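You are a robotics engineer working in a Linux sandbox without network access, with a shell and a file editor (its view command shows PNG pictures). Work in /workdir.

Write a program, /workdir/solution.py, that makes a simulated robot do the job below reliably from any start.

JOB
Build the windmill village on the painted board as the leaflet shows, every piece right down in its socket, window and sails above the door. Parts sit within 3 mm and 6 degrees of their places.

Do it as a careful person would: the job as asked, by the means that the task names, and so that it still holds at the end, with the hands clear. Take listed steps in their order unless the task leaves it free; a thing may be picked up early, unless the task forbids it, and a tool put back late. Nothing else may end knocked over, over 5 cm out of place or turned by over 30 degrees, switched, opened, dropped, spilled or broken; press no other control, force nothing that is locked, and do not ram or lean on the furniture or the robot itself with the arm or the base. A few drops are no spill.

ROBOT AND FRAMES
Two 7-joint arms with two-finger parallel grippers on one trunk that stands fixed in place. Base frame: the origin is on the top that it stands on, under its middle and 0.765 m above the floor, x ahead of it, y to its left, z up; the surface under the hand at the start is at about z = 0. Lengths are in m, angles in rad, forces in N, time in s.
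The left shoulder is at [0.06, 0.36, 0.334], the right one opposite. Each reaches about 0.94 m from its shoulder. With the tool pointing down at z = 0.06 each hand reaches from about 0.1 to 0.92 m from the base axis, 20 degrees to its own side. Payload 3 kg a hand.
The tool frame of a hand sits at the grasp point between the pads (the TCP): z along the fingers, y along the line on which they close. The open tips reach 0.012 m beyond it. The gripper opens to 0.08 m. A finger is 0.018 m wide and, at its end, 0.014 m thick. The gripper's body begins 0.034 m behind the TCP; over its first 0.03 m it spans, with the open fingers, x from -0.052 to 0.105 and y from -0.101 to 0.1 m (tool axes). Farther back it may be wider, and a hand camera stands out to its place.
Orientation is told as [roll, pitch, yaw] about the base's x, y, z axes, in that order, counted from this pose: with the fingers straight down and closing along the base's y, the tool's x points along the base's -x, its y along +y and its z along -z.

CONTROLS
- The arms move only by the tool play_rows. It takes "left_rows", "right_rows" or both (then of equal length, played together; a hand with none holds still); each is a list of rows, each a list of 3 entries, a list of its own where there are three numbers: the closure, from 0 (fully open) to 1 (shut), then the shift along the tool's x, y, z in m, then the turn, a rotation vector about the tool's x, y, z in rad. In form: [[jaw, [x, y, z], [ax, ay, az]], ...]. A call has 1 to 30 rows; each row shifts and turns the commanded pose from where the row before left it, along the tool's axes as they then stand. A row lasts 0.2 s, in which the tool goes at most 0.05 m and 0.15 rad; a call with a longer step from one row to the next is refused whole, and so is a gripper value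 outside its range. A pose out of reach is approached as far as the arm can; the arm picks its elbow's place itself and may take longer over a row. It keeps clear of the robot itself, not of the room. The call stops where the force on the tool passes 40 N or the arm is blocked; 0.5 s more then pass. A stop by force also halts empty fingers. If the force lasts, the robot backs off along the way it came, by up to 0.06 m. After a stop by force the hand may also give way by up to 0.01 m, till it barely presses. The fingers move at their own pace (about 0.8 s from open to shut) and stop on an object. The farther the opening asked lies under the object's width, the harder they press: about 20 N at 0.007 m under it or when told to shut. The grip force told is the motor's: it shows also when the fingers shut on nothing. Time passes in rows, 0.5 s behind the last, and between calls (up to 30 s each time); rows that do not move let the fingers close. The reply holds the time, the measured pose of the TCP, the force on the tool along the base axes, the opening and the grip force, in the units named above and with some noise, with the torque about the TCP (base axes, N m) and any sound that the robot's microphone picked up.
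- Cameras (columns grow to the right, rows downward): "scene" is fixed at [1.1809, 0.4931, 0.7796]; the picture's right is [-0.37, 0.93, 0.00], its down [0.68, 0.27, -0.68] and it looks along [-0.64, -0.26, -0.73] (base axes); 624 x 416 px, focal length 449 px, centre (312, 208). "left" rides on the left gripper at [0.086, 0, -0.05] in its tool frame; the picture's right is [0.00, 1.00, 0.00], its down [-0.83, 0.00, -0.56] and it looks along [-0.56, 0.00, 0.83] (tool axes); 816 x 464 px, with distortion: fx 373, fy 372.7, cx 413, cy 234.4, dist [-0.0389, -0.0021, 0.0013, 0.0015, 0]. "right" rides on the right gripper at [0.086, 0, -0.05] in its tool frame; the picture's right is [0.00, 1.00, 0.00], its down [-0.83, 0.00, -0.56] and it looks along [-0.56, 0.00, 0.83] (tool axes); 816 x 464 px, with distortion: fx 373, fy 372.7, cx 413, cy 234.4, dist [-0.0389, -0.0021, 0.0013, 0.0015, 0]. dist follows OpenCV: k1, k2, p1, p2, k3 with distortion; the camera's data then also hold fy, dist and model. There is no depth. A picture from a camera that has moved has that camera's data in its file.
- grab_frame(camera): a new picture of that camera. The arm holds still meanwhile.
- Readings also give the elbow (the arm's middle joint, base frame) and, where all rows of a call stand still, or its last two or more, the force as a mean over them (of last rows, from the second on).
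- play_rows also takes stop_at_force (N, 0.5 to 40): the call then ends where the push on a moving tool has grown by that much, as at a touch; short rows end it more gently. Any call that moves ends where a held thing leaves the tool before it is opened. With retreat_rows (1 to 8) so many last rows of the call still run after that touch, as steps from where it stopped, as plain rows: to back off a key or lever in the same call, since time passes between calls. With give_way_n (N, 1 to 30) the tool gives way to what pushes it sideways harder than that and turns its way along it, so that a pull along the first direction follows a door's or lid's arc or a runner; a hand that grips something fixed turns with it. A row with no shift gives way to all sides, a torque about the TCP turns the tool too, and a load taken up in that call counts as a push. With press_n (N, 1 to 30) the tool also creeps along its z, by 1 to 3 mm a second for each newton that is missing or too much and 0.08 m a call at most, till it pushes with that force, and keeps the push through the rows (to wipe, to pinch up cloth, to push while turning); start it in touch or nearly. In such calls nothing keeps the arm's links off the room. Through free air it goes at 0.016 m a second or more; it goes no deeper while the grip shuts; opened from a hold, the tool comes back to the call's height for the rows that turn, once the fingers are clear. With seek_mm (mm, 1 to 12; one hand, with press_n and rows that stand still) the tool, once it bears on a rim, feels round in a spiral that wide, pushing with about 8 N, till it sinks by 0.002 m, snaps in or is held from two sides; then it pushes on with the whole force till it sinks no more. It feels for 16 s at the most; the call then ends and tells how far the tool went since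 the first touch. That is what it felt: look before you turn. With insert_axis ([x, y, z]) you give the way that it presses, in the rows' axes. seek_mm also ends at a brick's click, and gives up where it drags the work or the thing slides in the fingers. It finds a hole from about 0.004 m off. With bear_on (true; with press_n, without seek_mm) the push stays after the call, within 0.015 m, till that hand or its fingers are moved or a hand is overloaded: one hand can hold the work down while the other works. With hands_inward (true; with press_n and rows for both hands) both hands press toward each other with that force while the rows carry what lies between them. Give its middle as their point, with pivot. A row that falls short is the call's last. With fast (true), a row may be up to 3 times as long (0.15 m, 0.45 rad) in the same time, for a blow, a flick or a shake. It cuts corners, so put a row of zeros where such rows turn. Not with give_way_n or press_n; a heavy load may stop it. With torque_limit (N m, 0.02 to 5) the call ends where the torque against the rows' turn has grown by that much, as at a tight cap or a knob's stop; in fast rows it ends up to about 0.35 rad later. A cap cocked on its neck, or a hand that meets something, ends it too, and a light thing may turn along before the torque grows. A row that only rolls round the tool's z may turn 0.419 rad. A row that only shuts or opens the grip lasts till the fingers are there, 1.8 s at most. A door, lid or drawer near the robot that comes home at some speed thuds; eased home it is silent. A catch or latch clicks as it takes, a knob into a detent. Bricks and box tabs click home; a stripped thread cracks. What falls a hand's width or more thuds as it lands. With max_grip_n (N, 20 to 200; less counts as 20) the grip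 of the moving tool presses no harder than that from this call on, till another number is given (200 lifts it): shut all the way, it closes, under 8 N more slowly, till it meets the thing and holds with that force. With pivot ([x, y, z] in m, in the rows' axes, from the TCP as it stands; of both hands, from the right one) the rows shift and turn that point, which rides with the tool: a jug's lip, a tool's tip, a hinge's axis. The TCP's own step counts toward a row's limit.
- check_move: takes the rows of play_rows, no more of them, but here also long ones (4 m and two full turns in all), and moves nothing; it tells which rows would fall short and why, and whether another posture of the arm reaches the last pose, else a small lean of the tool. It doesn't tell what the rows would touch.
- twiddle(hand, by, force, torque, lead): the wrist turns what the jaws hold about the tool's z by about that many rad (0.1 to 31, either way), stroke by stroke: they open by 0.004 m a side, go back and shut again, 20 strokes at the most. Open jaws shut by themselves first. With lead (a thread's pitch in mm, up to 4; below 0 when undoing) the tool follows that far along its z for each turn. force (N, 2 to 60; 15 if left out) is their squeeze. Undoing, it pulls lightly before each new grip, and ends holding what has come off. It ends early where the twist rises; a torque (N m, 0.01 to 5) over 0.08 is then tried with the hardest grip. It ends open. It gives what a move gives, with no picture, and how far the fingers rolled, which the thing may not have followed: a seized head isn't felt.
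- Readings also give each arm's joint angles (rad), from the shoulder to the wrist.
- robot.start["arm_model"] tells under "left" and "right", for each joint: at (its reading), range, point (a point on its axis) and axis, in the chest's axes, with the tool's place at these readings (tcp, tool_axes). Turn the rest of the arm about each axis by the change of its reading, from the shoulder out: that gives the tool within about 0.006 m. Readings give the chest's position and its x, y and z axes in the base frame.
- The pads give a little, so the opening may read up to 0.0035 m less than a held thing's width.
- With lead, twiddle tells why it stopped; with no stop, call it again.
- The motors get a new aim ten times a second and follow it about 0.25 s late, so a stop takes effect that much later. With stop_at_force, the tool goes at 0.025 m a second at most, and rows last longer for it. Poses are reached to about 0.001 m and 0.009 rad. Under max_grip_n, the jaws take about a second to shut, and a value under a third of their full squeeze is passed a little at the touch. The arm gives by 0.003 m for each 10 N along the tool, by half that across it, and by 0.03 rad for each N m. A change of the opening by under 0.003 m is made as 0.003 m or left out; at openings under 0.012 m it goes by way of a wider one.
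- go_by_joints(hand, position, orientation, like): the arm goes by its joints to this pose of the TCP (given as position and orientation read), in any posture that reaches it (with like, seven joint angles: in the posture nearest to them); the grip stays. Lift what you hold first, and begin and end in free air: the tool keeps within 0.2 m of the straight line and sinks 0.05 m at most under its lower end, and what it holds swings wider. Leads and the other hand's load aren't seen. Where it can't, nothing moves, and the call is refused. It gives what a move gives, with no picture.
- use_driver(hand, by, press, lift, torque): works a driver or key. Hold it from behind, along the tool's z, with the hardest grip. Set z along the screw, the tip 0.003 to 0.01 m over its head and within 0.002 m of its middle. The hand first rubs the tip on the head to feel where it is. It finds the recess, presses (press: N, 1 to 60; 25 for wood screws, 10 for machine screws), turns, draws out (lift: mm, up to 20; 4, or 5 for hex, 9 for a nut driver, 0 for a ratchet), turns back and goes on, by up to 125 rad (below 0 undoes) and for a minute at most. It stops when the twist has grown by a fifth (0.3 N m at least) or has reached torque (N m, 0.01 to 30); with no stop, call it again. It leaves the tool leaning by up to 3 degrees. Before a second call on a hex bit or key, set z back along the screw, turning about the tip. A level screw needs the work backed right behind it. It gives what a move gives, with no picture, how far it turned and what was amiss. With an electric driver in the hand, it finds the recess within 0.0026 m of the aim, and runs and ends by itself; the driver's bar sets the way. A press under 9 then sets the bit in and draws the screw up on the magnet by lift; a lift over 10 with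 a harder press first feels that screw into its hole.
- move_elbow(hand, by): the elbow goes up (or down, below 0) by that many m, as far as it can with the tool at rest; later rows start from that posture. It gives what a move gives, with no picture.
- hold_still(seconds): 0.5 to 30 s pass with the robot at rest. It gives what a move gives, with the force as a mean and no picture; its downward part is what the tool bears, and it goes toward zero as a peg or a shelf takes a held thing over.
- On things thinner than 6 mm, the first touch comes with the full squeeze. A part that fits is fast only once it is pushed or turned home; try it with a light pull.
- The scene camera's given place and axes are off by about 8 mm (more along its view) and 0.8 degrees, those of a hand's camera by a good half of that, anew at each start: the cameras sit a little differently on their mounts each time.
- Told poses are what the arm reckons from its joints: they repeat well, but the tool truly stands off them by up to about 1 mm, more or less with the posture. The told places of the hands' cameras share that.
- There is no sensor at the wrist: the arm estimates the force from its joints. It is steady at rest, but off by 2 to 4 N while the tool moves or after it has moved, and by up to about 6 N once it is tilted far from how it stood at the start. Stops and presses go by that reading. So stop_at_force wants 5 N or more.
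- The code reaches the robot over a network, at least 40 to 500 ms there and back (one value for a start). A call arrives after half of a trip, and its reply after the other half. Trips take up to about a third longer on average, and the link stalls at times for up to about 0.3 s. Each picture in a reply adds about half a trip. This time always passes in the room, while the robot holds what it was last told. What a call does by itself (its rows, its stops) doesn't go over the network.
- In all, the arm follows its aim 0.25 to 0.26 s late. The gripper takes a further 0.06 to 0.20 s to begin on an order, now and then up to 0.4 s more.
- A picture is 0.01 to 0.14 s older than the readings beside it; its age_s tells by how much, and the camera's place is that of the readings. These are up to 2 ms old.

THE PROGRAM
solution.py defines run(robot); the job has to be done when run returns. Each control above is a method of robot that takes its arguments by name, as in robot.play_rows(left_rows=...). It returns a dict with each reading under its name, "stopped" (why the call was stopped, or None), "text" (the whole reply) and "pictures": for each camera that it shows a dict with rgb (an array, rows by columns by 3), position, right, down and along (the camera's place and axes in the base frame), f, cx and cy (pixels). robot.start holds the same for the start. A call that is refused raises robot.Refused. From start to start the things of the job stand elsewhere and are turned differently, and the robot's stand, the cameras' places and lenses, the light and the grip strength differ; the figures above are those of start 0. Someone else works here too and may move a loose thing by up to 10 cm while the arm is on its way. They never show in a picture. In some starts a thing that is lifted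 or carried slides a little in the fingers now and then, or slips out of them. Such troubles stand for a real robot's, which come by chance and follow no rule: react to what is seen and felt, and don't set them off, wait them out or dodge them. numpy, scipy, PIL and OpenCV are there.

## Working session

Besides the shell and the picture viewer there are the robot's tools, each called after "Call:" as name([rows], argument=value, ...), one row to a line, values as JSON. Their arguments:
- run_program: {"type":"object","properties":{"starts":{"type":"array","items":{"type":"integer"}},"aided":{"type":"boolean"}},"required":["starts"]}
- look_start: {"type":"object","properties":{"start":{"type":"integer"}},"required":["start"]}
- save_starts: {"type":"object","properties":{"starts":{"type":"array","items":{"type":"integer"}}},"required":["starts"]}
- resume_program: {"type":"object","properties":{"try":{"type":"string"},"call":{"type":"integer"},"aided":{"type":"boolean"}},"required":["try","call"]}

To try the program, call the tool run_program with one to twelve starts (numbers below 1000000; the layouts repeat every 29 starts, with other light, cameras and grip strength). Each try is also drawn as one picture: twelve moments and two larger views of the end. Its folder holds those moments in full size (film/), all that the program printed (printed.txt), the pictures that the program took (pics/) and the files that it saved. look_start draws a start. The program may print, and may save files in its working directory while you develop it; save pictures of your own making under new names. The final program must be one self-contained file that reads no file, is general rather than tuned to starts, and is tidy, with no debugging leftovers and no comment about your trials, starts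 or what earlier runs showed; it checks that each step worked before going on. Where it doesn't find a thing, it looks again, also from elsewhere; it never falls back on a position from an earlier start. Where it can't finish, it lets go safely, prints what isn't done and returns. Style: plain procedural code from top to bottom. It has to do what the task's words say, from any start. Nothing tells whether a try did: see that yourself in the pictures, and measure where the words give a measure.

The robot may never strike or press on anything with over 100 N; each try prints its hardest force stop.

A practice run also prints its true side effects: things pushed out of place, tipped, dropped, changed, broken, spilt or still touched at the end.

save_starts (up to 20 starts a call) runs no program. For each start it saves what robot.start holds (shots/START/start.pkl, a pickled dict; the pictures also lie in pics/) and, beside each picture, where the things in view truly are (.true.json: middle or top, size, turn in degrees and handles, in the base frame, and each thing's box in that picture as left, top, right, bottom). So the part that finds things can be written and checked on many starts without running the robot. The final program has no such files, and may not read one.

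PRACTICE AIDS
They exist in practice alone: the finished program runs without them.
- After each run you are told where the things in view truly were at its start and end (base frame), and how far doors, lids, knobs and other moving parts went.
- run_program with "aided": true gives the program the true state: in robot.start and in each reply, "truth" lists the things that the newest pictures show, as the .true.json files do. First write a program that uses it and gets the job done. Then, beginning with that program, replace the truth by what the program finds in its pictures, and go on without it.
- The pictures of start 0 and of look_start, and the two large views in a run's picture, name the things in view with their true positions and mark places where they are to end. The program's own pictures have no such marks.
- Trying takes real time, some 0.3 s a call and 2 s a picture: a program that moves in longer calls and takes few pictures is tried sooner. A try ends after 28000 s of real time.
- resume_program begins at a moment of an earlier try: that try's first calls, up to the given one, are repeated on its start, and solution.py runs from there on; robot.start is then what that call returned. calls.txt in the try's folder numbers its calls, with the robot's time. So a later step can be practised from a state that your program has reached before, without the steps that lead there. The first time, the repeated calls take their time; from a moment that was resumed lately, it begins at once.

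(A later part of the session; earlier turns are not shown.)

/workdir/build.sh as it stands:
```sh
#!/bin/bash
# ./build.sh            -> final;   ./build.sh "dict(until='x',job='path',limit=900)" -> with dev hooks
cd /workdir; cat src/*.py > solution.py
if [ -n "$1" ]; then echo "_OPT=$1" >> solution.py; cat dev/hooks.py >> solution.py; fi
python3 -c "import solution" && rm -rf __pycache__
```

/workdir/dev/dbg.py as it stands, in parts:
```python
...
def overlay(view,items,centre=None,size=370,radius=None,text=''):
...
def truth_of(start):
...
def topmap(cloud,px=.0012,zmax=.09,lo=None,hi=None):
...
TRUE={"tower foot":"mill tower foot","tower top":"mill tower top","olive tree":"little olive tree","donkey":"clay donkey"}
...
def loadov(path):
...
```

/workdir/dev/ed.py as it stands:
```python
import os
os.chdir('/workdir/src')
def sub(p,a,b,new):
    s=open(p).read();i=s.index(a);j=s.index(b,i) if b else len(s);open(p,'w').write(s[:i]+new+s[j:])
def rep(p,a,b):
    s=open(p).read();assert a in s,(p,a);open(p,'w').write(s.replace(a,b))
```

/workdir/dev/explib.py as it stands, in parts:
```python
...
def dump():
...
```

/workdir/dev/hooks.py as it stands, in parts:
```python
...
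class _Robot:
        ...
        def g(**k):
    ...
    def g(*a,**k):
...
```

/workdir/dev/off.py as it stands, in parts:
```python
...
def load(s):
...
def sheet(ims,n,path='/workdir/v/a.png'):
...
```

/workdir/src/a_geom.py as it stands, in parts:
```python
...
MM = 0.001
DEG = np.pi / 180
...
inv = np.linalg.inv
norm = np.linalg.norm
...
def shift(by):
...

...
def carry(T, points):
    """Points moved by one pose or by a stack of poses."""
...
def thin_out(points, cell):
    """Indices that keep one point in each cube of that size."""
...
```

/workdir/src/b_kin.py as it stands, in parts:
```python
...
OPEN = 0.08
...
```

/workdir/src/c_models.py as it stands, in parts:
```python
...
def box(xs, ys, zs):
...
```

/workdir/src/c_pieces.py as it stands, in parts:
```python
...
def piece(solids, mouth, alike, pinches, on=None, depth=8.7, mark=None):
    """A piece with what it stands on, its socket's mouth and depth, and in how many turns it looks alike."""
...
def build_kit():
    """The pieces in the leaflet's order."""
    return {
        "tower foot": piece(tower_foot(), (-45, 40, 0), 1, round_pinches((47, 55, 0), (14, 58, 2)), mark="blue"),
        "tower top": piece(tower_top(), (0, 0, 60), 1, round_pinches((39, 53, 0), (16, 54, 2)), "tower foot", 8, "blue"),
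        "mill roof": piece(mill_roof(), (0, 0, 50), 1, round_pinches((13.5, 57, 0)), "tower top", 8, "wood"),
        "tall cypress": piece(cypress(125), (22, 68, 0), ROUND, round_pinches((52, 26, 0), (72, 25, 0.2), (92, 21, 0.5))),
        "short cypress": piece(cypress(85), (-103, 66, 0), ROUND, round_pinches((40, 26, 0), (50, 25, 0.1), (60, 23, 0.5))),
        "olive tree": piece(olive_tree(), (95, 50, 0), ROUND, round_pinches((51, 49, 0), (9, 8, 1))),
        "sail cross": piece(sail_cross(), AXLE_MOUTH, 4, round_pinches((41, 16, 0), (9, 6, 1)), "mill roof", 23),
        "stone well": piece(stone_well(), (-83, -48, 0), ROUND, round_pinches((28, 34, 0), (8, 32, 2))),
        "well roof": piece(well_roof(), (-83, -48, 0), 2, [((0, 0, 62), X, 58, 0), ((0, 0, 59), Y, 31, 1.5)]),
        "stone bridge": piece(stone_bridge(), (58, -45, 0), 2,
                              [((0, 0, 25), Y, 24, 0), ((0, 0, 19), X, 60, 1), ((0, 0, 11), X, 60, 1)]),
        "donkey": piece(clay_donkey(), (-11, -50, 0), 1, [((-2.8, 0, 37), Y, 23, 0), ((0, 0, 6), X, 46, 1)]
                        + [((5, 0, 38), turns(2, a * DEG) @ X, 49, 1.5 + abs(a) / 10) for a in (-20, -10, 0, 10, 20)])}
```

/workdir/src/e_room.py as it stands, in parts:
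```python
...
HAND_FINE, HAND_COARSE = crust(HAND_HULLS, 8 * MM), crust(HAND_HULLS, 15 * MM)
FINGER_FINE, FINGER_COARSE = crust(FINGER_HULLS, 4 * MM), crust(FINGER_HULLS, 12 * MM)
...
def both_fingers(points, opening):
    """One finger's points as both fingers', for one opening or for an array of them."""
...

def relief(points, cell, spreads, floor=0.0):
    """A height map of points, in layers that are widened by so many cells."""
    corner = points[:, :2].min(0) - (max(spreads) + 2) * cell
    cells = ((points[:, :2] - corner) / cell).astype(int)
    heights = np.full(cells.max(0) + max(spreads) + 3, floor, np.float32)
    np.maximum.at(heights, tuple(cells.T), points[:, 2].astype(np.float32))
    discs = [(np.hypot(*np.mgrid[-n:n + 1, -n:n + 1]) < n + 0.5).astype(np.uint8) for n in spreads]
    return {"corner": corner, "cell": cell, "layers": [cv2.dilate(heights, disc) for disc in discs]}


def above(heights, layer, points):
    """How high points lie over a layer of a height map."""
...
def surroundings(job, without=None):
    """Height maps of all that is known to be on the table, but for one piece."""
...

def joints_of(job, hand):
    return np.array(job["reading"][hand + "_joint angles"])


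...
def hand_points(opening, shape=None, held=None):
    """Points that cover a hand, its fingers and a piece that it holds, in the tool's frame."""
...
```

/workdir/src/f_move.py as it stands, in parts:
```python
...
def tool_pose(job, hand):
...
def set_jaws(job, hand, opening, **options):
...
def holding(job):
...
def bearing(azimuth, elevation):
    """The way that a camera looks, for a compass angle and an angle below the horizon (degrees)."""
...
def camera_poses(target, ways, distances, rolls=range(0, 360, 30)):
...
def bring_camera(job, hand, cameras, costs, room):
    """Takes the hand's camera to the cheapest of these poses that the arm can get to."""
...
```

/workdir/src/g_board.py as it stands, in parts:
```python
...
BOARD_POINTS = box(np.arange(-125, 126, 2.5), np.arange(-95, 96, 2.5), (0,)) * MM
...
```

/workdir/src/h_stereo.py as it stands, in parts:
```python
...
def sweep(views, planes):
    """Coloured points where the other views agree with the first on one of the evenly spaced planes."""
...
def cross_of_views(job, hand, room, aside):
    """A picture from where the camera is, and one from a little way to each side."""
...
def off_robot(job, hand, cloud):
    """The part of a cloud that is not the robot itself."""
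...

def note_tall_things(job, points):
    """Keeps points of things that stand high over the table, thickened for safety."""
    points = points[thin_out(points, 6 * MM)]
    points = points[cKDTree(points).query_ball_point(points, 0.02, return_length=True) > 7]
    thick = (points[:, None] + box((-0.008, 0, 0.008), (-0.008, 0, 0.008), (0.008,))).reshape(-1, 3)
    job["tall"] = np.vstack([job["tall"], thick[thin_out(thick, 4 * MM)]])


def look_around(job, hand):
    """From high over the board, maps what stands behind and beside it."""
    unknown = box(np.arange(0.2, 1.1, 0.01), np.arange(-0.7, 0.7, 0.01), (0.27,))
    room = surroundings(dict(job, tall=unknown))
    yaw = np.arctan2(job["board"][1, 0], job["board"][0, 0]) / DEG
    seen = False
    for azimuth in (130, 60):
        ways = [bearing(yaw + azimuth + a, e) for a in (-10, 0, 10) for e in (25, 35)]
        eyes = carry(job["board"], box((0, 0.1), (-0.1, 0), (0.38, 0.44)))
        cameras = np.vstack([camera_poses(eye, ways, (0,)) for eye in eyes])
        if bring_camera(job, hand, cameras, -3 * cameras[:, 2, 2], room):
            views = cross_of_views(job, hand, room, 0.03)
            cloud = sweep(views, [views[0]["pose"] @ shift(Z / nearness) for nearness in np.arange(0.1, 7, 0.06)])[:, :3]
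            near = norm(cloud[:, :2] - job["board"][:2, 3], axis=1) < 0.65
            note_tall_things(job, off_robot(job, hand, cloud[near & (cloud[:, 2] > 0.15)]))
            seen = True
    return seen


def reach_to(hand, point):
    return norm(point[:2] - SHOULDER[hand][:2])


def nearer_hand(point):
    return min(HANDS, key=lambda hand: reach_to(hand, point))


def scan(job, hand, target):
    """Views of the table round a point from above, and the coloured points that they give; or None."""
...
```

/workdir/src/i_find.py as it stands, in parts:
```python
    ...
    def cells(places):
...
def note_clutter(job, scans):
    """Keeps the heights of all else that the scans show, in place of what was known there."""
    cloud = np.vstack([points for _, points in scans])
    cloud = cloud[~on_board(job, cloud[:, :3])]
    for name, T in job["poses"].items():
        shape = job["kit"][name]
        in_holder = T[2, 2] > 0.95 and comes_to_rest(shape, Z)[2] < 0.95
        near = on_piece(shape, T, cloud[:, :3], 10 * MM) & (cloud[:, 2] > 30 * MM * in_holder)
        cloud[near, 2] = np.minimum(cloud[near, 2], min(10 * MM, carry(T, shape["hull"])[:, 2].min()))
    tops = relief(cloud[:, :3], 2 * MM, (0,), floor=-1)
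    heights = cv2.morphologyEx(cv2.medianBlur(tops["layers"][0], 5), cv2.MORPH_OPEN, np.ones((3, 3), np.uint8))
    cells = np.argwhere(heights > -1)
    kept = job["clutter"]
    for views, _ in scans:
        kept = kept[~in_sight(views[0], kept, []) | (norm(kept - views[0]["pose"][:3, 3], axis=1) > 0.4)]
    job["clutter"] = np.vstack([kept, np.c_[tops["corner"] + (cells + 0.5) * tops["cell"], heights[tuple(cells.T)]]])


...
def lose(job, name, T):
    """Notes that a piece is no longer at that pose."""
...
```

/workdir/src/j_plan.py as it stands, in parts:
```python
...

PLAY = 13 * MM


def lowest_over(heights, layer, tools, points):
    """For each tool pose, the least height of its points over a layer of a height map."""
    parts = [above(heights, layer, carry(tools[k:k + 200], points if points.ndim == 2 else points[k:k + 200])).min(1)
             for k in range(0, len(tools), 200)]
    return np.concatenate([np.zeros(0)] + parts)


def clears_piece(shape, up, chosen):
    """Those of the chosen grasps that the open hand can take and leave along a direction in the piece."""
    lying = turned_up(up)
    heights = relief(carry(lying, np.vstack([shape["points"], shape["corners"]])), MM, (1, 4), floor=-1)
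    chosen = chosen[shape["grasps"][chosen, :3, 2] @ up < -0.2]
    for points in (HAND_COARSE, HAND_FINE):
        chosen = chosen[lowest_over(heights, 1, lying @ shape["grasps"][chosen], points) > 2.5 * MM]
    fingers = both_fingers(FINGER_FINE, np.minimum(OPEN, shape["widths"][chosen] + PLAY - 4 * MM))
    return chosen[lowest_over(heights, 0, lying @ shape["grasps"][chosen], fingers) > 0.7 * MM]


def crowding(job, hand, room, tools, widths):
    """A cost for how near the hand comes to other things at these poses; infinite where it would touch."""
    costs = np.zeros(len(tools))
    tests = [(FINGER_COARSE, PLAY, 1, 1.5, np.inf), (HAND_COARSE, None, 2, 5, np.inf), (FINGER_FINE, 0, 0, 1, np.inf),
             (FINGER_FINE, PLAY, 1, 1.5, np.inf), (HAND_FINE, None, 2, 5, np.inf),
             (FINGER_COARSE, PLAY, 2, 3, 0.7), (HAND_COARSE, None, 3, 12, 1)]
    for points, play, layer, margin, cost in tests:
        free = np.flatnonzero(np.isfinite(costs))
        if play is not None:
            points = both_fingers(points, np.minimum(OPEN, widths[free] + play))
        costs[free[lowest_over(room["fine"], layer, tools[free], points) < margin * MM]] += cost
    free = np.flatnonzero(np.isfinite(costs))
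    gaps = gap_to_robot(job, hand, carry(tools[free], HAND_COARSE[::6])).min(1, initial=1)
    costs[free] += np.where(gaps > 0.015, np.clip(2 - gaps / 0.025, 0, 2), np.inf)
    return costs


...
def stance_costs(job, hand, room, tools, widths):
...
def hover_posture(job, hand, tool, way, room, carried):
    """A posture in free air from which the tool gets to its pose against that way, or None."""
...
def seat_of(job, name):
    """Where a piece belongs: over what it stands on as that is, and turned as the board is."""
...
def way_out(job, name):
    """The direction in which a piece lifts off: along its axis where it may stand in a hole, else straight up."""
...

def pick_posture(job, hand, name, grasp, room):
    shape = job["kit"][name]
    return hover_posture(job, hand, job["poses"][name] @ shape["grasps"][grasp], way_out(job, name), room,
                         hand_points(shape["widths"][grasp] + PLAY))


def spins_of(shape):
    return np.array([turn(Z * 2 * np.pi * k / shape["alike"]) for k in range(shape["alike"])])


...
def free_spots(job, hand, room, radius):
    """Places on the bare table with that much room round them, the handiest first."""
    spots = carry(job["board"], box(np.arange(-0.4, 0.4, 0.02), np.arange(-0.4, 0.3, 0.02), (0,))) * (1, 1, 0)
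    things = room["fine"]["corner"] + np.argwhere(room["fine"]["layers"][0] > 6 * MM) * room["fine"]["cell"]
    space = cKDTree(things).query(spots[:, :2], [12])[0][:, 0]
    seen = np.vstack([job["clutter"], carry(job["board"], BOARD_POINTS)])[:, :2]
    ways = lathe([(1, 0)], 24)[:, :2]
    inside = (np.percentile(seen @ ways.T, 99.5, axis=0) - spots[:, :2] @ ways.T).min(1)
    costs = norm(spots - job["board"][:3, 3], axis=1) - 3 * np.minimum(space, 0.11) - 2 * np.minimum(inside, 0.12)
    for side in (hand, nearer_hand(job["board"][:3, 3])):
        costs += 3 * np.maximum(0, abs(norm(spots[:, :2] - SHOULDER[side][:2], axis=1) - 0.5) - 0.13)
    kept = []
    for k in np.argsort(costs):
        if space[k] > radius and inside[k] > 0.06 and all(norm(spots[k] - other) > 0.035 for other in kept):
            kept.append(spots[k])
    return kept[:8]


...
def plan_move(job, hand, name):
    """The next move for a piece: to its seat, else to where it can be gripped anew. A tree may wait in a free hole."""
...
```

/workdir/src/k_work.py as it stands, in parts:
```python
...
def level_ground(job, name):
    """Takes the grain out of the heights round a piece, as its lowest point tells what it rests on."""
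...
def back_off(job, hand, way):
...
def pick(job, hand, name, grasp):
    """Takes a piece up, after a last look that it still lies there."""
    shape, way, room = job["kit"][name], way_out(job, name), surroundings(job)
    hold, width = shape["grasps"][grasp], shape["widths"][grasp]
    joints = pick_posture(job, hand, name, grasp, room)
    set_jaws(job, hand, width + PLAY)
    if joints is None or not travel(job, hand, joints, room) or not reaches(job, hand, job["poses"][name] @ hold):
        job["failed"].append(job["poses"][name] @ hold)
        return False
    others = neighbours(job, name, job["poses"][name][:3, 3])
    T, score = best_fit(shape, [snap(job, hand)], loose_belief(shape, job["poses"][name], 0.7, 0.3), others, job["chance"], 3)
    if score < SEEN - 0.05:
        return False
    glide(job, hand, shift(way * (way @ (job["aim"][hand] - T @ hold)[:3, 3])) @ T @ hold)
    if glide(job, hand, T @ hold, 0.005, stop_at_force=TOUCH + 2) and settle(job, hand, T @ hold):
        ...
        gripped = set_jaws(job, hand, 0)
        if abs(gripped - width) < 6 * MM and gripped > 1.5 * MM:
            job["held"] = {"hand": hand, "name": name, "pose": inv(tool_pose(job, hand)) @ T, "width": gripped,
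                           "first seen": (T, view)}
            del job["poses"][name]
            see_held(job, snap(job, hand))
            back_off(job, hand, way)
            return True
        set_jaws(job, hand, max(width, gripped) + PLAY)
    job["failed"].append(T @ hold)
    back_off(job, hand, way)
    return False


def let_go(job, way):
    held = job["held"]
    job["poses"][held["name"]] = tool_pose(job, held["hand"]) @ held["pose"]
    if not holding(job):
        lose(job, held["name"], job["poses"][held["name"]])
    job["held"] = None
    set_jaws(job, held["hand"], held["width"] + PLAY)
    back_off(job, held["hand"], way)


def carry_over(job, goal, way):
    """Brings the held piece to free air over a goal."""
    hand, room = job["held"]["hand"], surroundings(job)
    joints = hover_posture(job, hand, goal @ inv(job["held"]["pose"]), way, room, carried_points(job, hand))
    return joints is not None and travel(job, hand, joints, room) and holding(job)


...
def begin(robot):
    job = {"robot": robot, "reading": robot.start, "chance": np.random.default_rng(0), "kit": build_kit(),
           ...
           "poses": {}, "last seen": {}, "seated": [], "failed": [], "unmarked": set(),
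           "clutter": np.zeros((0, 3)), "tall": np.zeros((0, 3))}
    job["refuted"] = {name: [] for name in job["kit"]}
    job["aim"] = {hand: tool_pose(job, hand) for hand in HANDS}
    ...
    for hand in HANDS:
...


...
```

Call:
resume_program(try="011_start0", call=767)

```text
start 0: the program ran to its end; ended at 1645 s after 495 calls; force stops 0; side effects: none; picture: runs/012_start0/film.png
truly, at the start (base frame, m): painted village board middle [0.549, 0.183, 0.01], turned 180.0 degrees; mill tower foot middle [0.751, 0.413, 0.038], turned -145.0 degrees; mill tower top middle [0.858, 0.391, 0.033], turned 109.0 degrees; well roof middle [0.849, 0.201, 0.028], turned -55.0 degrees; mill roof middle [0.757, 0.299, 0.034], turned -5.0 degrees; sail cross middle [0.262, 0.318, 0.03], turned -16.0 degrees; tall cypress middle [0.35, 0.208, 0.071], turned 179.0 degrees; stone well middle [0.632, 0.34, 0.016], turned 175.0 degrees; stone bridge middle [0.205, 0.47, 0.02], turned 46.0 degrees; little olive tree middle [0.365, 0.124, 0.034], turned 153.0 degrees; clay donkey middle [0.34, 0.437, 0.037], turned 164.0 degrees; short cypress middle [0.861, 0.3, 0.02], turned -61.0 degrees; windmill leaflet middle [0.522, -0.073, 0.133], turned 168.0 degrees; flower bunch middle [0.926, -0.019, 0.254], turned 90.0 degrees; village piece tray middle [0.282, 0.319, 0.014], turned 179.0 degrees; village piece tray middle [0.818, 0.316, 0.012], turned 180.0 degrees
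truly, at the end (base frame, m): painted village board middle [0.549, 0.183, 0.01], turned -180.0 degrees; mill tower foot middle [0.595, 0.148, 0.04], turned 180.0 degrees; mill tower top middle [0.595, 0.144, 0.087], turned 179.0 degrees; well roof middle [0.849, 0.202, 0.028], turned -55.0 degrees; mill roof middle [0.595, 0.146, 0.13], turned 180.0 degrees; sail cross middle [0.595, 0.177, 0.133], turned -83.0 degrees; tall cypress middle [0.527, 0.115, 0.073], turned 33.0 degrees; stone bridge middle [0.205, 0.47, 0.02], turned 46.0 degrees; clay donkey middle [0.34, 0.437, 0.037], turned 164.0 degrees; short cypress middle [0.652, 0.117, 0.053], turned -60.0 degrees; village piece tray middle [0.818, 0.316, 0.012], turned 180.0 degrees; flower bunch middle [0.926, -0.019, 0.254], turned 90.0 degrees; flower jug middle [0.946, -0.001, 0.101], turned 40.0 degrees; wire napkin holder middle [1.095, 0.12, 0.046], turned 76.0 degrees; white napkin middle [1.095, 0.12, 0.013], its own corners [[1.15, 0.027, 0.012], [1.152, 0.033, 0.013], [1.147, 0.033, 0.014], [1.145, 0.032, 0.015]], 27% lying open; windmill leaflet middle [0.522, -0.073, 0.133], turned 168.0 degrees
```

```bash
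cd /workdir && cut -c1-130 runs/012_start0/log.txt | head -70; cat runs/012_start0/printed.txt
```

```text
 458 c767 == sail cross
 474 c774  look l sail cross True 0.82 2 mid [261.6 318.9  28.9] tilt 0  
 474 c774   plan l sail cross w 16 at [ 0.  6. 47.] tilts 45 36
 490 c789    held True 0.83 0.83 d -0.5 0.3 -0.7 1.1 1.1 0.7 w 15.2
 532 c819    roof 0.6 score 0.70
 536 c822    roof -0.0 score 0.72
 542 c825    roof 0.3 score 0.67
 548 c828    roof -0.1 score 0.67
 555 c831    release at 0.1 0.1 -0.3 -0.1 0.0 -0.0
 568 c840  look l sail cross True 0.79 2 mid [594.5 177.3 131.9] tilt 83  err 0.5 -0.6 1.9
 568 c840 == stone well
 577 c848  look l stone well True 0.88 2 mid [631.1 340.6  15.7] tilt 0  
 578 c848   plan l stone well w 34 at [ 0.  0. 28.] tilts 30 30
 618 c876    touch [-0.6 -0.4 -0.5]
 622 c878    release at -0.3 -0.3 -0.3 0.1 -0.2 -134.7
 632 c886  look l stone well True 0.88 2 mid [632.  232.3  25.6] tilt 0  err 0.6 -0.3 0.1
 632 c886 == well roof
 643 c894  look l well roof True 0.83 2 mid [848.3 202.6  27.2] tilt 94  
 643 c894   NO PLAN left well roof
 690 c927 calibrate right True 5.5 -0.6 -3.5 0.3 -0.1 0.2 board 548.5 184.1 18.5 0.0 -0.3 180.0
 699 c934  look r well roof True 0.79 2 mid [848.1 202.   27.9] tilt 93  
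 700 c934   NO PLAN right well roof
 742 c968 recognise 2 scans; missing []
 755 c975  look l well roof True 0.86 2 mid [848.3 202.5  27.2] tilt 94  
 755 c975   NO PLAN left well roof
 767 c985  look r well roof True 0.79 2 mid [848.3 202.3  27.5] tilt 93  
 768 c985   NO PLAN right well roof
 809 c1019 recognise 2 scans; missing []
 821 c1026  look l well roof True 0.85 2 mid [848.2 202.4  27.2] tilt 94  
 821 c1026   NO PLAN left well roof
 835 c1036  look r well roof True 0.80 2 mid [848.3 202.1  27.6] tilt 93  
 835 c1036   NO PLAN right well roof
 879 c1070 recognise 2 scans; missing []
 890 c1077  look l well roof True 0.85 2 mid [848.2 202.4  27.3] tilt 94  
 891 c1077   NO PLAN left well roof
 905 c1087  look r well roof True 0.80 2 mid [848.3 202.1  27.7] tilt 93  
 905 c1087   NO PLAN right well roof
 945 c1121 recognise 2 scans; missing []
 957 c1128  look l well roof True 0.86 2 mid [848.2 202.6  27.3] tilt 94  
 957 c1128   NO PLAN left well roof
 972 c1138  look r well roof True 0.80 2 mid [848.5 202.   27.7] tilt 93  
 972 c1138   NO PLAN right well roof
1013 c1172 recognise 2 scans; missing []
1025 c1179  look l well roof True 0.85 2 mid [848.2 202.5  27.3] tilt 94  
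1025 c1179   NO PLAN left well roof
1039 c1189  look r well roof True 0.80 2 mid [848.5 202.1  27.5] tilt 93  
1039 c1189   NO PLAN right well roof
1080 c1223 recognise 2 scans; missing []
1093 c1230  look l well roof True 0.85 2 mid [848.3 202.5  27. ] tilt 94  
1093 c1230   NO PLAN left well roof
1106 c1240  look r well roof True 0.80 2 mid [848.2 202.   27.7] tilt 93  
1106 c1240   NO PLAN right well roof
1135 c1260 TIME LIMIT
1135 c1260 end
```

```bash
cd /workdir && cat >> dev/dbg.py <<'E'
def loadjob(path):
    job=pickle.load(open('/workdir/runs/'+path,'rb')); job['kit']=build_kit(); return job
def roommap(room,c,r=.09,zmax=.05,px=740):
    h=room['fine'];g=np.mgrid[-r:r:px*1j,-r:r:px*1j];P=np.dstack([c[0]+g[1],c[1]-g[0],0*g[0]])
    return cv2.applyColorMap(np.clip(-above(h,0,P)/zmax*255,0,255).astype(np.uint8),cv2.COLORMAP_TURBO)
def why(job,hand,name):
    shape,T=job['kit'][name],job['poses'][name]; room=surroundings(job,name)
    chosen=clears_piece(shape,way_out(job,name)@T[:3,:3],np.arange(len(shape['grasps'])))
    tools=T@shape['grasps'][chosen];w=shape['widths'][chosen]
    for ww in np.unique(w):
        k=w==ww
        f=lowest_over(room['fine'],1,tools[k],both_fingers(FINGER_FINE,np.minimum(OPEN,w[k]+PLAY)))*1000
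        f0=lowest_over(room['fine'],0,tools[k],both_fingers(FINGER_FINE,w[k]))*1000
        h=lowest_over(room['fine'],2,tools[k],HAND_FINE)*1000
        print('w',ww,'clear',k.sum(),'finger best',f.max().round(1),(f>1.5).sum(),'closed',(f0>1).sum(),'hand',(h>5).sum(),'crowd',np.isfinite(crowding(job,hand,room,tools[k],w[k])).sum(),'stance',np.isfinite(stance_costs(job,hand,room,tools[k],w[k])).sum())
    print('spots',np.round(free_spots(job,hand,room,shape['radius']+.005),2)[:,:2].tolist() if free_spots(job,hand,room,shape['radius']+.005) else None)
E
cat > dev/s1.py <<'E'
exec(open('/workdir/dev/dbg.py').read())
job=loadjob('012_start0/noplan894.pkl');n='well roof'
why(job,'left',n)
name,T,views,poses,board=loadov('/workdir/runs/012_start0/ov/0894_look_wellroof.pkl')
c=carry(T,job['kit'][n]['middle'])
sheet([overlay(v,[(job['kit'][n],T)],radius=.07) for v in views]+[roommap(surroundings(job,n),c,px=370),roommap(surroundings(job),c,px=370)],4)
E
cd dev && python3 s1.py
```

```text
w 0.058 clear 42 finger best -5.4 0 closed 0 hand 0 crowd 0 stance 0
spots [[0.55, 0.4], [0.59, 0.4], [0.51, 0.4], [0.57, 0.36], [0.61, 0.36], [0.49, 0.36], [0.53, 0.36], [0.55, 0.44]]
```

View /workdir/v/a.png

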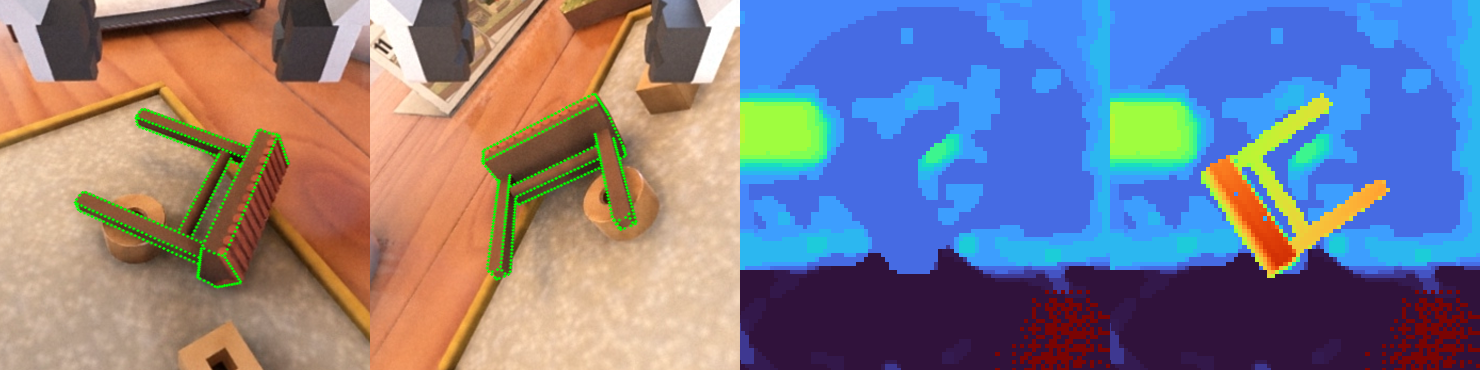

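```bash
cd /workdir && cat > dev/s1.py <<'E'
exec(open('/workdir/dev/dbg.py').read())
job=pickle.load(open('/workdir/runs/012_start0/noplan894.pkl','rb'))
t=truth_of(0)
for k in t:
    if 'flower' in k or 'leaf' in k: print(k,{a:t[k][a] for a in ('centre','size','yaw')})
a,b=topmap(np.vstack([job['tall'],job['clutter']]),.0015,.45,(0.1,-0.35),(1.2,0.55))
im=cv2.resize(cv2.imread('/workdir/shots/0/pics/000_scene.png'),None,fx=b.shape[0]/416,fy=b.shape[0]/416)
cv2.imwrite('/workdir/v/a.png',np.hstack([b,im]))
p=job['tall'];p=p[(p[:,1]>.1)&(p[:,0]>.8)];print(np.percentile(p[:,2],[0,10,50,90,100]))
import itertools
for s in list(range(10))+list(range(11,29))+[39]:
    t=truth_of(s)
    if 'flower bunch' not in t: print(s,'no flowers seen');continue
    f=np.array(t['flower bunch']['centre'])
    d=sorted((round(norm(np.array(t[TRUE.get(n,n)]['centre'])[:2]-f[:2]),2),n) for n in ['tower foot','tower top','mill roof','tall cypress','short cypress','olive tree','sail cross','stone well','well roof','stone bridge','donkey'] if TRUE.get(n,n) in t)
    print(s,f,t['flower bunch']['size'],d[:2])
E
cd dev && python3 s1.py
```

```text
windmill leaflet {'centre': [0.522, -0.073, 0.133], 'size': [0.42, 0.193, 0.265], 'yaw': 168.0}
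flower bunch {'centre': [0.926, -0.019, 0.254], 'size': [0.321, 0.229, 0.497], 'yaw': 90.0}
[0.29 0.34 0.37 0.41 0.43]
0 [ 0.93 -0.02  0.25] [0.321, 0.229, 0.497] [(np.float64(0.23), 'well roof'), (np.float64(0.33), 'short cypress')]
1 [ 0.93 -0.02  0.25] [0.321, 0.229, 0.497] [(np.float64(0.23), 'well roof'), (np.float64(0.31), 'stone well')]
2 [ 0.93 -0.02  0.25] [0.321, 0.229, 0.497] [(np.float64(0.25), 'short cypress'), (np.float64(0.35), 'mill roof')]
3 [ 0.93 -0.02  0.25] [0.321, 0.229, 0.497] [(np.float64(0.29), 'well roof'), (np.float64(0.33), 'short cypress')]
4 [ 0.93 -0.02  0.25] [0.321, 0.229, 0.497] [(np.float64(0.23), 'well roof'), (np.float64(0.3), 'stone well')]
5 [ 0.93 -0.02  0.25] [0.321, 0.229, 0.497] [(np.float64(0.22), 'short cypress'), (np.float64(0.33), 'stone well')]
6 [ 0.93 -0.02  0.25] [0.321, 0.229, 0.497] [(np.float64(0.25), 'short cypress'), (np.float64(0.33), 'mill roof')]
7 [ 0.38 -0.53  0.25] [0.321, 0.229, 0.497] [(np.float64(0.31), 'well roof'), (np.float64(0.34), 'stone well')]
8 [ 0.93 -0.02  0.25] [0.321, 0.229, 0.497] [(np.float64(0.28), 'short cypress'), (np.float64(0.35), 'stone well')]
9 [ 0.93 -0.02  0.25] [0.321, 0.229, 0.497] [(np.float64(0.26), 'well roof'), (np.float64(0.35), 'stone well')]
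11 [ 0.93 -0.02  0.25] [0.321, 0.229, 0.497] [(np.float64(0.27), 'short cypress'), (np.float64(0.32), 'stone well')]
12 [ 0.93 -0.02  0.25] [0.321, 0.229, 0.497] [(np.float64(0.24), 'short cypress'), (np.float64(0.31), 'well roof')]
13 [ 0.93 -0.02  0.25] [0.321, 0.229, 0.497] [(np.float64(0.24), 'short cypress'), (np.float64(0.29), 'well roof')]
14 [ 0.93 -0.02  0.25] [0.321, 0.229, 0.497] [(np.float64(0.25), 'short cypress'), (np.float64(0.26), 'well roof')]
15 [ 0.93 -0.02  0.25] [0.321, 0.229, 0.497] [(np.float64(0.3), 'stone well'), (np.float64(0.3), 'well roof')]
16 [ 0.93 -0.02  0.25] [0.321, 0.229, 0.497] [(np.float64(0.29), 'short cypress'), (np.float64(0.33), 'stone well')]
17 [ 0.93 -0.02  0.25] [0.321, 0.229, 0.497] [(np.float64(0.29), 'short cypress'), (np.float64(0.33), 'mill roof')]
18 [ 0.93 -0.02  0.25] [0.321, 0.229, 0.497] [(np.float64(0.33), 'stone well'), (np.float64(0.33), 'well roof')]
19 [ 0.93 -0.02  0.25] [0.321, 0.229, 0.497] [(np.float64(0.27), 'well roof'), (np.float64(0.36), 'stone well')]
20 [ 0.38 -0.53  0.25] [0.321, 0.229, 0.497] [(np.float64(0.28), 'well roof'), (np.float64(0.29), 'short cypress')]
21 [ 0.93 -0.02  0.25] [0.321, 0.229, 0.497] [(np.float64(0.33), 'short cypress'), (np.float64(0.39), 'mill roof')]
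22 [ 0.93 -0.02  0.25] [0.321, 0.229, 0.497] [(np.float64(0.3), 'stone well'), (np.float64(0.36), 'tower top')]
23 [ 0.93 -0.02  0.25] [0.321, 0.229, 0.497] [(np.float64(0.25), 'short cypress'), (np.float64(0.29), 'stone well')]
24 [ 0.93 -0.02  0.25] [0.321, 0.229, 0.497] [(np.float64(0.24), 'well roof'), (np.float64(0.31), 'tower top')]
25 [ 0.93 -0.02  0.25] [0.321, 0.229, 0.497] [(np.float64(0.29), 'well roof'), (np.float64(0.33), 'mill roof')]
26 [ 0.93 -0.02  0.25] [0.321, 0.229, 0.497] [(np.float64(0.28), 'short cypress'), (np.float64(0.33), 'stone well')]
27 [ 0.93 -0.02  0.25] [0.321, 0.229, 0.497] [(np.float64(0.22), 'short cypress'), (np.float64(0.33), 'stone well')]
28 [ 0.93 -0.02  0.25] [0.321, 0.229, 0.497] [(np.float64(0.26), 'short cypress'), (np.float64(0.35), 'stone well')]
39 [ 0.93 -0.02  0.25] [0.321, 0.229, 0.497] [(np.float64(0.31), 'stone well'), (np.float64(0.32), 'well roof')]
```

View /workdir/v/a.png

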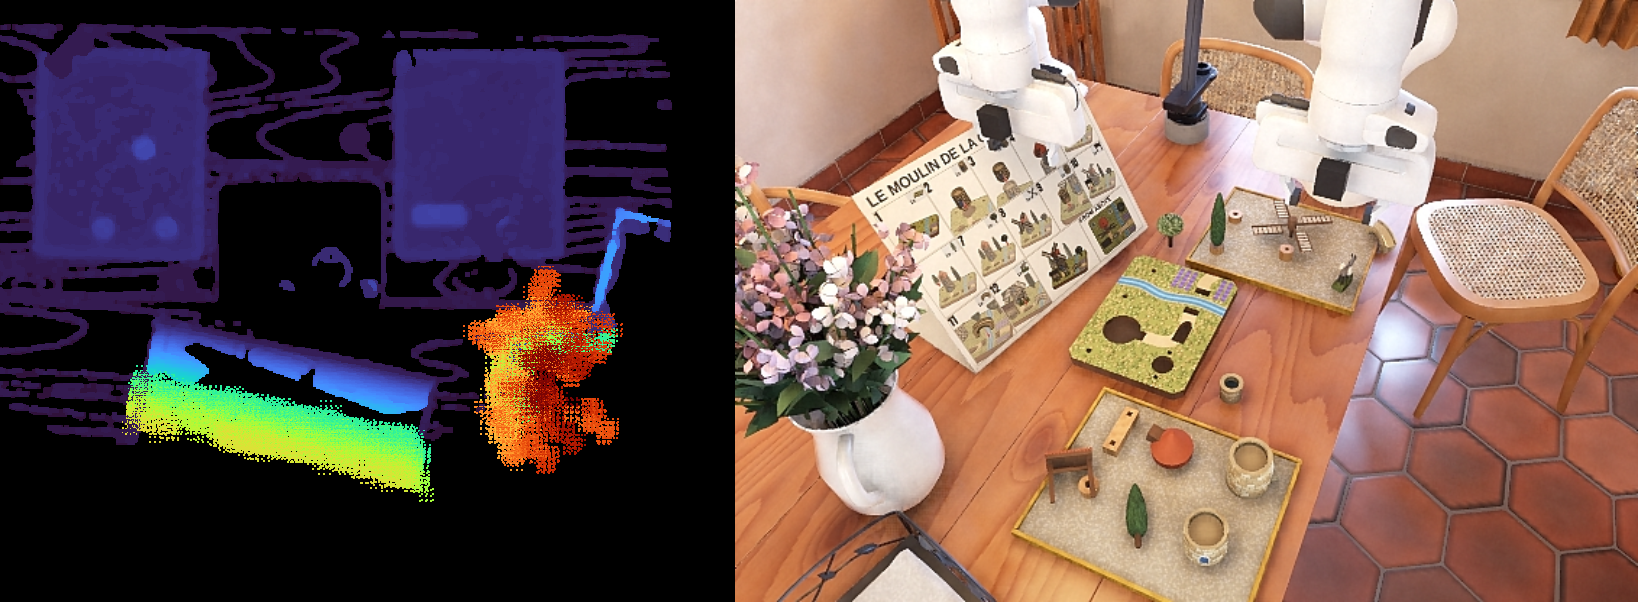

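```bash
cd /workdir && python3 - <<'E'
exec(open('dev/ed.py').read())
sub('e_room.py','def relief','def joints_of','''def relief(points, cell, spreads, floor=0.0, hanging=np.zeros((0, 3))):
    """A height map of points, with the top and underside of hanging ones, in layers widened by so many cells."""
    both = np.vstack([points, hanging])[:, :2]
    corner = both.min(0) - (max(spreads) + 2) * cell
    heights = np.full((*(((both.max(0) - corner) / cell).astype(int) + max(spreads) + 3), 3), (floor, -9, -9), np.float32)
    for k, some in enumerate((points, hanging, hanging * (1, 1, -1))):
        np.maximum.at(heights[..., k], tuple(((some[:, :2] - corner) / cell).astype(int).T), some[:, 2].astype(np.float32))
    discs = [(np.hypot(*np.mgrid[-n:n + 1, -n:n + 1]) < n + 0.5).astype(np.uint8) for n in spreads]
    return {"corner": corner, "cell": cell, "layers": [cv2.dilate(heights, disc) for disc in discs]}


def above(heights, layer, points):
    """How high points lie over a layer of a height map, or how far under what hangs there."""
    grid = heights["layers"][layer]
    i, j = (np.clip(((points[..., k] - heights["corner"][k]) / heights["cell"]).astype(int), 0, grid.shape[k] - 1)
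            for k in (0, 1))
    z, there = points[..., 2], grid.reshape(-1, 3).take(i * grid.shape[1] + j, axis=0)
    return np.minimum(z - there[..., 0], np.maximum(z - there[..., 1], -there[..., 2] - z))


def surroundings(job, without=None):
    """Height maps of all that is known to be on the table, but for one piece."""
    points = [job["clutter"], job["tall"], carry(job["board"], BOARD_POINTS)]
    points += [carry(T, job["kit"][name]["points"]) for name, T in job["poses"].items() if name != without]
    points = np.vstack(points)
    return {"fine": relief(points, 2 * MM, (0, 1, 3, 6), hanging=job["hanging"]),
            "coarse": relief(points, 10 * MM, (2, 5, 8), hanging=job["hanging"])}


''')
rep('i_find.py','cv2.medianBlur(tops["layers"][0], 5)','cv2.medianBlur(tops["layers"][0][..., 0].copy(), 5)')
rep('j_plan.py','np.argwhere(room["fine"]["layers"][0] > 6 * MM)','np.argwhere(room["fine"]["layers"][0].max(2) > 6 * MM)')
sub('h_stereo.py','def note_tall_things','def reach_to','''def note_tall_things(job, points):
    """Keeps points of things that stand high over the table, thickened for safety.

    What is higher than the leaflet is taken to spread out from a narrower foot, as flowers do from a jug."""
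    points = points[thin_out(points, 6 * MM)]
    points = points[cKDTree(points).query_ball_point(points, 0.02, return_length=True) > 7]
    points = (points[:, None] + box((-0.008, 0, 0.008), (-0.008, 0, 0.008), (0.008,))).reshape(-1, 3)
    points = points[thin_out(points, 4 * MM)]
    job["tall"], crown = points[points[:, 2] <= 0.29], points[points[:, 2] > 0.29]
    if len(crown):
        stems = np.r_[np.median(crown[:, :2], axis=0), 0.15] - crown
        job["tall"] = np.vstack([job["tall"], crown + 0.45 * stems])
        job["hanging"] = np.vstack([crown] + [crown + share * stems - 0.06 * Z for share in (0, 0.2, 0.35)])


def look_around(job, hand):
    """From high over the board, maps what stands behind and beside it."""
    unknown = box(np.arange(0.2, 1.1, 0.01), np.arange(-0.7, 0.7, 0.01), (0.27,))
    room = surroundings(dict(job, tall=unknown))
    yaw = np.arctan2(job["board"][1, 0], job["board"][0, 0]) / DEG
    clouds = []
    for azimuth in (130, 60):
        ways = [bearing(yaw + azimuth + a, e) for a in (-10, 0, 10) for e in (25, 35)]
        eyes = carry(job["board"], box((0, 0.1), (-0.1, 0), (0.38, 0.44)))
        cameras = np.vstack([camera_poses(eye, ways, (0,)) for eye in eyes])
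        if bring_camera(job, hand, cameras, -3 * cameras[:, 2, 2], room):
            views = cross_of_views(job, hand, room, 0.03)
            cloud = sweep(views, [views[0]["pose"] @ shift(Z / nearness) for nearness in np.arange(0.1, 7, 0.06)])[:, :3]
            near = norm(cloud[:, :2] - job["board"][:2, 3], axis=1) < 0.65
            clouds.append(off_robot(job, hand, cloud[near & (cloud[:, 2] > 0.15)]))
    if clouds:
        note_tall_things(job, np.vstack(clouds))
    return bool(clouds)


''')
rep('k_work.py','"tall": np.zeros((0, 3))}','"tall": np.zeros((0, 3)), "hanging": np.zeros((0, 3))}')
rep('j_plan.py','def lowest_over','''def openings(tools, widths):
    """How far to open the jaws round a piece: wider where they close on a slope."""
    return np.minimum(OPEN, widths + PLAY + 0.07 * abs(tools[..., 2, 1]))


def lowest_over''')
rep('j_plan.py','np.minimum(OPEN, shape["widths"][chosen] + PLAY - 4 * MM)','openings(lying @ shape["grasps"][chosen], shape["widths"][chosen]) - 4 * MM')
sub('j_plan.py','    tests = [(FINGER_COARSE','        costs[free[lowest','''    wide = openings(tools, widths)
    tests = [(FINGER_COARSE, wide, 1, 1.2, np.inf), (HAND_COARSE, None, 2, 5, np.inf), (FINGER_FINE, widths, 0, 1, np.inf),
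             (FINGER_FINE, wide, 1, 1.2, np.inf), (HAND_FINE, None, 2, 5, np.inf),
             (FINGER_COARSE, wide, 2, 3, 0.7), (HAND_COARSE, None, 3, 12, 1)]
    for points, jaws, layer, margin, cost in tests:
        free = np.flatnonzero(np.isfinite(costs))
        if jaws is not None:
            points = both_fingers(points, jaws[free])
''')
sub('j_plan.py','def pick_posture','def spins_of','''def pick_posture(job, hand, name, grasp, room):
    shape = job["kit"][name]
    tool = job["poses"][name] @ shape["grasps"][grasp]
    return hover_posture(job, hand, tool, way_out(job, name), room, hand_points(openings(tool, shape["widths"][grasp])))


''')
rep('k_work.py','    set_jaws(job, hand, width + PLAY)\n','    wide = openings(job["poses"][name] @ hold, width)\n    set_jaws(job, hand, wide)\n')
rep('k_work.py','max(width, gripped) + PLAY)','max(wide, gripped + PLAY))')
rep('c_pieces.py','(9, 6, 1)','(9, 7, 1)')
rep('c_pieces.py','[((0, 0, 62), X, 58, 0), ((0, 0, 59), Y, 31, 1.5)]),','''[((0, 0, 62), X, 58, 0), ((0, 0, 59), Y, 31, 1.5)]
                           + [((x, 0, 28), X, 6, 4) for x in (-25, 25)]),''')
E
cat >> dev/dbg.py <<'E'
def upgrade(job):
    job.setdefault('last seen',{})
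    if 'hanging' not in job:
        points=job['tall'];job["tall"], crown = points[points[:, 2] <= 0.29], points[points[:, 2] > 0.29]
        stems = np.r_[np.median(crown[:, :2], axis=0), 0.15] - crown
        job["tall"] = np.vstack([job["tall"], crown + 0.45 * stems])
        job["hanging"] = np.vstack([crown] + [crown + share * stems - 0.06 * Z for share in (0, 0.2, 0.35)])
    return job
def tilt(T): return round(np.arccos(np.clip(T[2,2],-1,1))/DEG)
def show(job,name,r):
    if not r: return print(name,'NO PLAN')
    sh=job['kit'][name];G=sh['grasps'][r['grasp']];T=seat_of(job,r['socket'])@r['spin'] if r['socket'] else r['pose']
    print(name,'->',r['socket'] or 'rest %s t%d'%(T[:2,3]*1000,tilt(T)),'w',round(sh['widths'][r['grasp']]*1000),'at',G[:3,3]*1000,'tilts',180-tilt(job['poses'][name]@G),180-tilt(T@G))
    return T
E
cat > dev/s1.py <<'E'
exec(open('/workdir/dev/dbg.py').read())
p='/workdir/runs/012_start0/job886.pkl';j=upgrade(pickle.load(open(p,'rb')));pickle.dump(j,open(p,'wb'))
job=upgrade(loadjob('012_start0/noplan894.pkl'))
for n in ('well roof','stone bridge','donkey'):
    level_ground(job,n)
    why(job,'left',n)
    for k in range(3):
        t=time.time();r=plan_move(job,'left',n);T=show(job,n,r);print('%.1f s'%(time.time()-t))
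        if T is None: break
        job['poses'][n]=T
        if r['socket']: break
    job['poses'][n]=seat_of(job,n)
E
cd dev && python3 s1.py
```

```text
w 0.006 clear 234 finger best 13.3 118 closed 129 hand 105 crowd 25 stance 13
w 0.058 clear 164 finger best -5.4 0 closed 0 hand 106 crowd 0 stance 0
spots [[0.55, 0.4], [0.59, 0.4], [0.51, 0.4], [0.57, 0.36], [0.61, 0.36], [0.49, 0.36], [0.53, 0.36], [0.55, 0.44]]
well roof -> rest [573.65 430.76] t82 w 6 at [-25.    8.5  28. ] tilts 7 8
0.4 s
well roof -> well roof w 58 at [ 0.   2.6 63.5] tilts 23 60
0.3 s
w 0.024 clear 204 finger best 15.9 202 closed 204 hand 108 crowd 70 stance 59
w 0.06 clear 420 finger best 12.0 170 closed 202 hand 223 crowd 97 stance 97
spots [[0.55, 0.4], [0.59, 0.4], [0.51, 0.4], [0.57, 0.36], [0.61, 0.36], [0.49, 0.36], [0.53, 0.36], [0.55, 0.44]]
stone bridge -> stone bridge w 60 at [ 0.    2.2  27.21] tilts 18 15
0.5 s
w 0.023 clear 186 finger best 27.5 186 closed 186 hand 141 crowd 141 stance 141
w 0.049 clear 1050 finger best 34.4 1050 closed 1050 hand 765 crowd 765 stance 765
spots [[0.55, 0.4], [0.59, 0.4], [0.51, 0.4], [0.57, 0.36], [0.61, 0.36], [0.49, 0.36], [0.53, 0.36], [0.55, 0.44]]
donkey -> rest [551.45 404.11] t0 w 23 at [-2.8  0.  37. ] tilts 7 8
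0.8 s
donkey -> rest [547.25 406.54] t0 w 23 at [-2.8  0.  37. ] tilts 0 0
0.7 s
donkey -> rest [548.65 401.31] t0 w 23 at [-2.8  0.  37. ] tilts 0 0
0.7 s
```

```bash
cd /workdir && python3 - <<'E'
exec(open('dev/ed.py').read())
rep('c_pieces.py','''+ [((x, 0, 28), X, 6, 4) for x in (-25, 25)]),''','''+ [((0, y, 60), X, 58, 1.5) for y in (-8, 8)] + [((x, 0, 28), X, 6, 4) for x in (-25, 25)]),''')
E
cat > dev/s1.py <<'E'
exec(open('/workdir/dev/dbg.py').read())
job=upgrade(loadjob('012_start0/noplan894.pkl'))
show(job,'well roof',plan_move(job,'left','well roof'))
for n in ('well roof','stone bridge','donkey'): job['poses'][n]=seat_of(job,n)
n='donkey';why(job,'left',n)
shape,T=job['kit'][n],job['poses'][n]; room=surroundings(job,n)
chosen=clears_piece(shape,Z,np.arange(len(shape['grasps'])))
tools=T@shape['grasps'][chosen];w=shape['widths'][chosen]
B=inv(job['board'])
res=[]
for k,t in enumerate(tools):
    P=carry(t,HAND_FINE);a=above(room['fine'],2,P);a1=above(room['fine'],0,P)
    F=carry(t,both_fingers(FINGER_FINE,w[k]+PLAY));f=above(room['fine'],1,F)
    res.append((min(a.min(),f.min()),k,a.min()*1000,a1.min()*1000,carry(B,P[a.argmin()])*1000,f.min()*1000,carry(B,F[f.argmin()])*1000))
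res.sort(key=lambda r:-r[0])
np.set_printoptions(precision=0)
for r in res[:8]+[r for r in res if w[r[1]]<.03][:4]:
    t=B@tools[r[1]];print(w[r[1]],t[:3,3]*1000,'z',t[:3,2]*100,'y',t[:3,1]*100,'hand %.0f %.0f'%r[2:4],r[4],'f %.0f'%r[5],r[6])
E
cd dev && python3 s1.py
```

```text
well roof -> rest [596.44 376.52] t82 w 58 at [ 0.   16.21 57.8 ] tilts 13 22
w 0.023 clear 186 finger best -44.2 0 closed 108 hand 0 crowd 0 stance 0
w 0.049 clear 1050 finger best -19.9 0 closed 148 hand 119 crowd 0 stance 0
spots [[0.55, 0.4], [0.59, 0.4], [0.51, 0.4], [0.57, 0.36], [0.61, 0.36], [0.49, 0.36], [0.53, 0.36], [0.55, 0.44]]
0.049 [ -3. -57.  34.] z [-30.  81. -50.] y [-94. -34.   0.] hand -8 -7 [  51. -155.  -26.] f -22 [-51. -58.  35.]
0.049 [ -3. -57.  33.] z [-32.  87. -38.] y [-94. -34.   0.] hand -23 -22 [  48. -147.  -41.] f -21 [-51. -59.  36.]
0.049 [ -4. -56.  34.] z [-27.  75. -61.] y [-94. -34.   0.] hand 8 8 [  53. -161.  -10.] f -23 [-52. -58.  34.]
0.049 [ -3. -58.  31.] z [-33.  91. -26.] y [94. 34. -0.] hand 6 8 [  26. -109.   -7.] f -23 [-50. -61.  34.]
0.049 [ -3. -57.  33.] z [-32.  87. -38.] y [94. 34. -0.] hand 14 14 [  34. -110.    2.] f -24 [-51. -61.  33.]
0.049 [ -4. -56.  35.] z [-24.  66. -71.] y [-94. -34.   0.] hand 25 25 [  55. -164.    6.] f -24 [-52. -57.  33.]
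0.049 [ -3. -57.  34.] z [-30.  81. -50.] y [94. 34. -0.] hand 24 24 [  35. -113.   12.] f -25 [-51. -60.  32.]
0.049 [ -4. -56.  34.] z [-27.  75. -61.] y [94. 34. -0.] hand 27 34 [ 85. -62.  44.] f -26 [-51. -60.  31.]
0.023 [ -6. -50.  32.] z [-92.   0. -38.] y [  0. 100.  -0.] hand -38 -21 [26. -2. 43.] f -52 [17. -7. 30.]
0.023 [ -6. -50.  32.] z [-92.   0. -38.] y [  -0. -100.    0.] hand -55 -52 [ 88. -55. -38.] f -52 [17. -7. 30.]
0.023 [ -8. -50.  31.] z [-92.   0. -38.] y [  0. 100.  -0.] hand -46 -22 [27. -2. 34.] f -55 [15. -7. 29.]
0.023 [ -6. -50.  30.] z [-97.   0. -26.] y [  0. 100.  -0.] hand -30 -30 [ 52. -33.  -8.] f -56 [17. -7. 26.]
```

```bash
cd /workdir && python3 - <<'E'
exec(open('dev/ed.py').read())
sub('j_plan.py','PLAY = 13','def lowest_over','''PLAY = 13 * MM
LEAST_PLAY = 6 * MM


def openings(tools, widths, play=PLAY):
    """How far to open the jaws round a piece: wider where they close on a slope."""
    return np.minimum(OPEN, widths + play + 0.07 * abs(tools[..., 2, 1]))


def roomy_opening(room, tool, width):
    """The opening with as much play as the things beside the fingers allow."""
    choices = openings(tool, width, np.linspace(PLAY, LEAST_PLAY, 8))
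    clear = above(room["fine"], 1, carry(tool, both_fingers(FINGER_FINE, choices))).min(1) > 0
    return choices[clear.argmax() if clear.any() else -1]


''')
sub('j_plan.py','    wide = openings(tools, widths)\n','    for points, jaws','''    narrow, wide = openings(tools, widths, LEAST_PLAY), openings(tools, widths)
    tests = [(FINGER_COARSE, narrow, 1, 1.2, np.inf), (HAND_COARSE, None, 2, 5, np.inf), (FINGER_FINE, widths, 0, 1, np.inf),
             (FINGER_FINE, narrow, 1, 1.2, np.inf), (HAND_FINE, None, 2, 5, np.inf),
             (FINGER_FINE, wide, 1, 1.2, 1), (FINGER_COARSE, wide, 2, 3, 0.7), (HAND_COARSE, None, 3, 12, 1)]
''')
rep('j_plan.py','hand_points(openings(tool, shape["widths"][grasp]))','hand_points(openings(tool, shape["widths"][grasp]))')
rep('k_work.py','wide = openings(job["poses"][name] @ hold, width)','wide = roomy_opening(surroundings(job, name), job["poses"][name] @ hold, width)')
sub('k_work.py','def let_go','def carry_over','''def let_go(job, way):
    held = job["held"]
    tool = tool_pose(job, held["hand"])
    wide = roomy_opening(surroundings(job), tool, held["width"] + MM)
    job["poses"][held["name"]] = tool @ held["pose"]
    if not holding(job):
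        lose(job, held["name"], tool @ held["pose"])
    job["held"] = None
    set_jaws(job, held["hand"], wide)
    back_off(job, held["hand"], way)


''')
E
cat > dev/s1.py <<'E'
exec(open('/workdir/dev/dbg.py').read())
job=upgrade(loadjob('012_start0/noplan894.pkl'))
for n in ('well roof','stone bridge','donkey'):
    level_ground(job,n)
    for k in range(3):
        t=time.time();r=plan_move(job,'left',n);T=show(job,n,r)
        if T is None: break
        job['poses'][n]=T
        if r['socket']: print((inv(job['board'])@T@job['kit'][n]['grasps'][r['grasp']])[:3,:3].T);break
    job['poses'][n]=seat_of(job,n)
E
cd dev && python3 s1.py; cd ..; ./build.sh "dict(job='/workdir/runs/012_start0/job886.pkl',limit=400)"
```

```text
well roof -> rest [596.44 376.52] t82 w 58 at [ 0.   16.21 57.8 ] tilts 13 22
well roof -> well roof w 58 at [ 0.   2.6 63.5] tilts 22 60
[[-0.   -0.5  -0.87]
 [-1.    0.    0.  ]
 [ 0.    0.87 -0.5 ]]
stone bridge -> stone bridge w 60 at [ 0.    2.2  27.21] tilts 18 15
[[-0.   -0.97 -0.26]
 [-1.    0.    0.  ]
 [ 0.    0.26 -0.97]]
donkey -> donkey w 49 at [ 6.03 -2.82 43.2 ] tilts 30 30
[[ 0.3  -0.81 -0.5 ]
 [-0.94 -0.34  0.  ]
 [-0.17  0.47 -0.87]]
```

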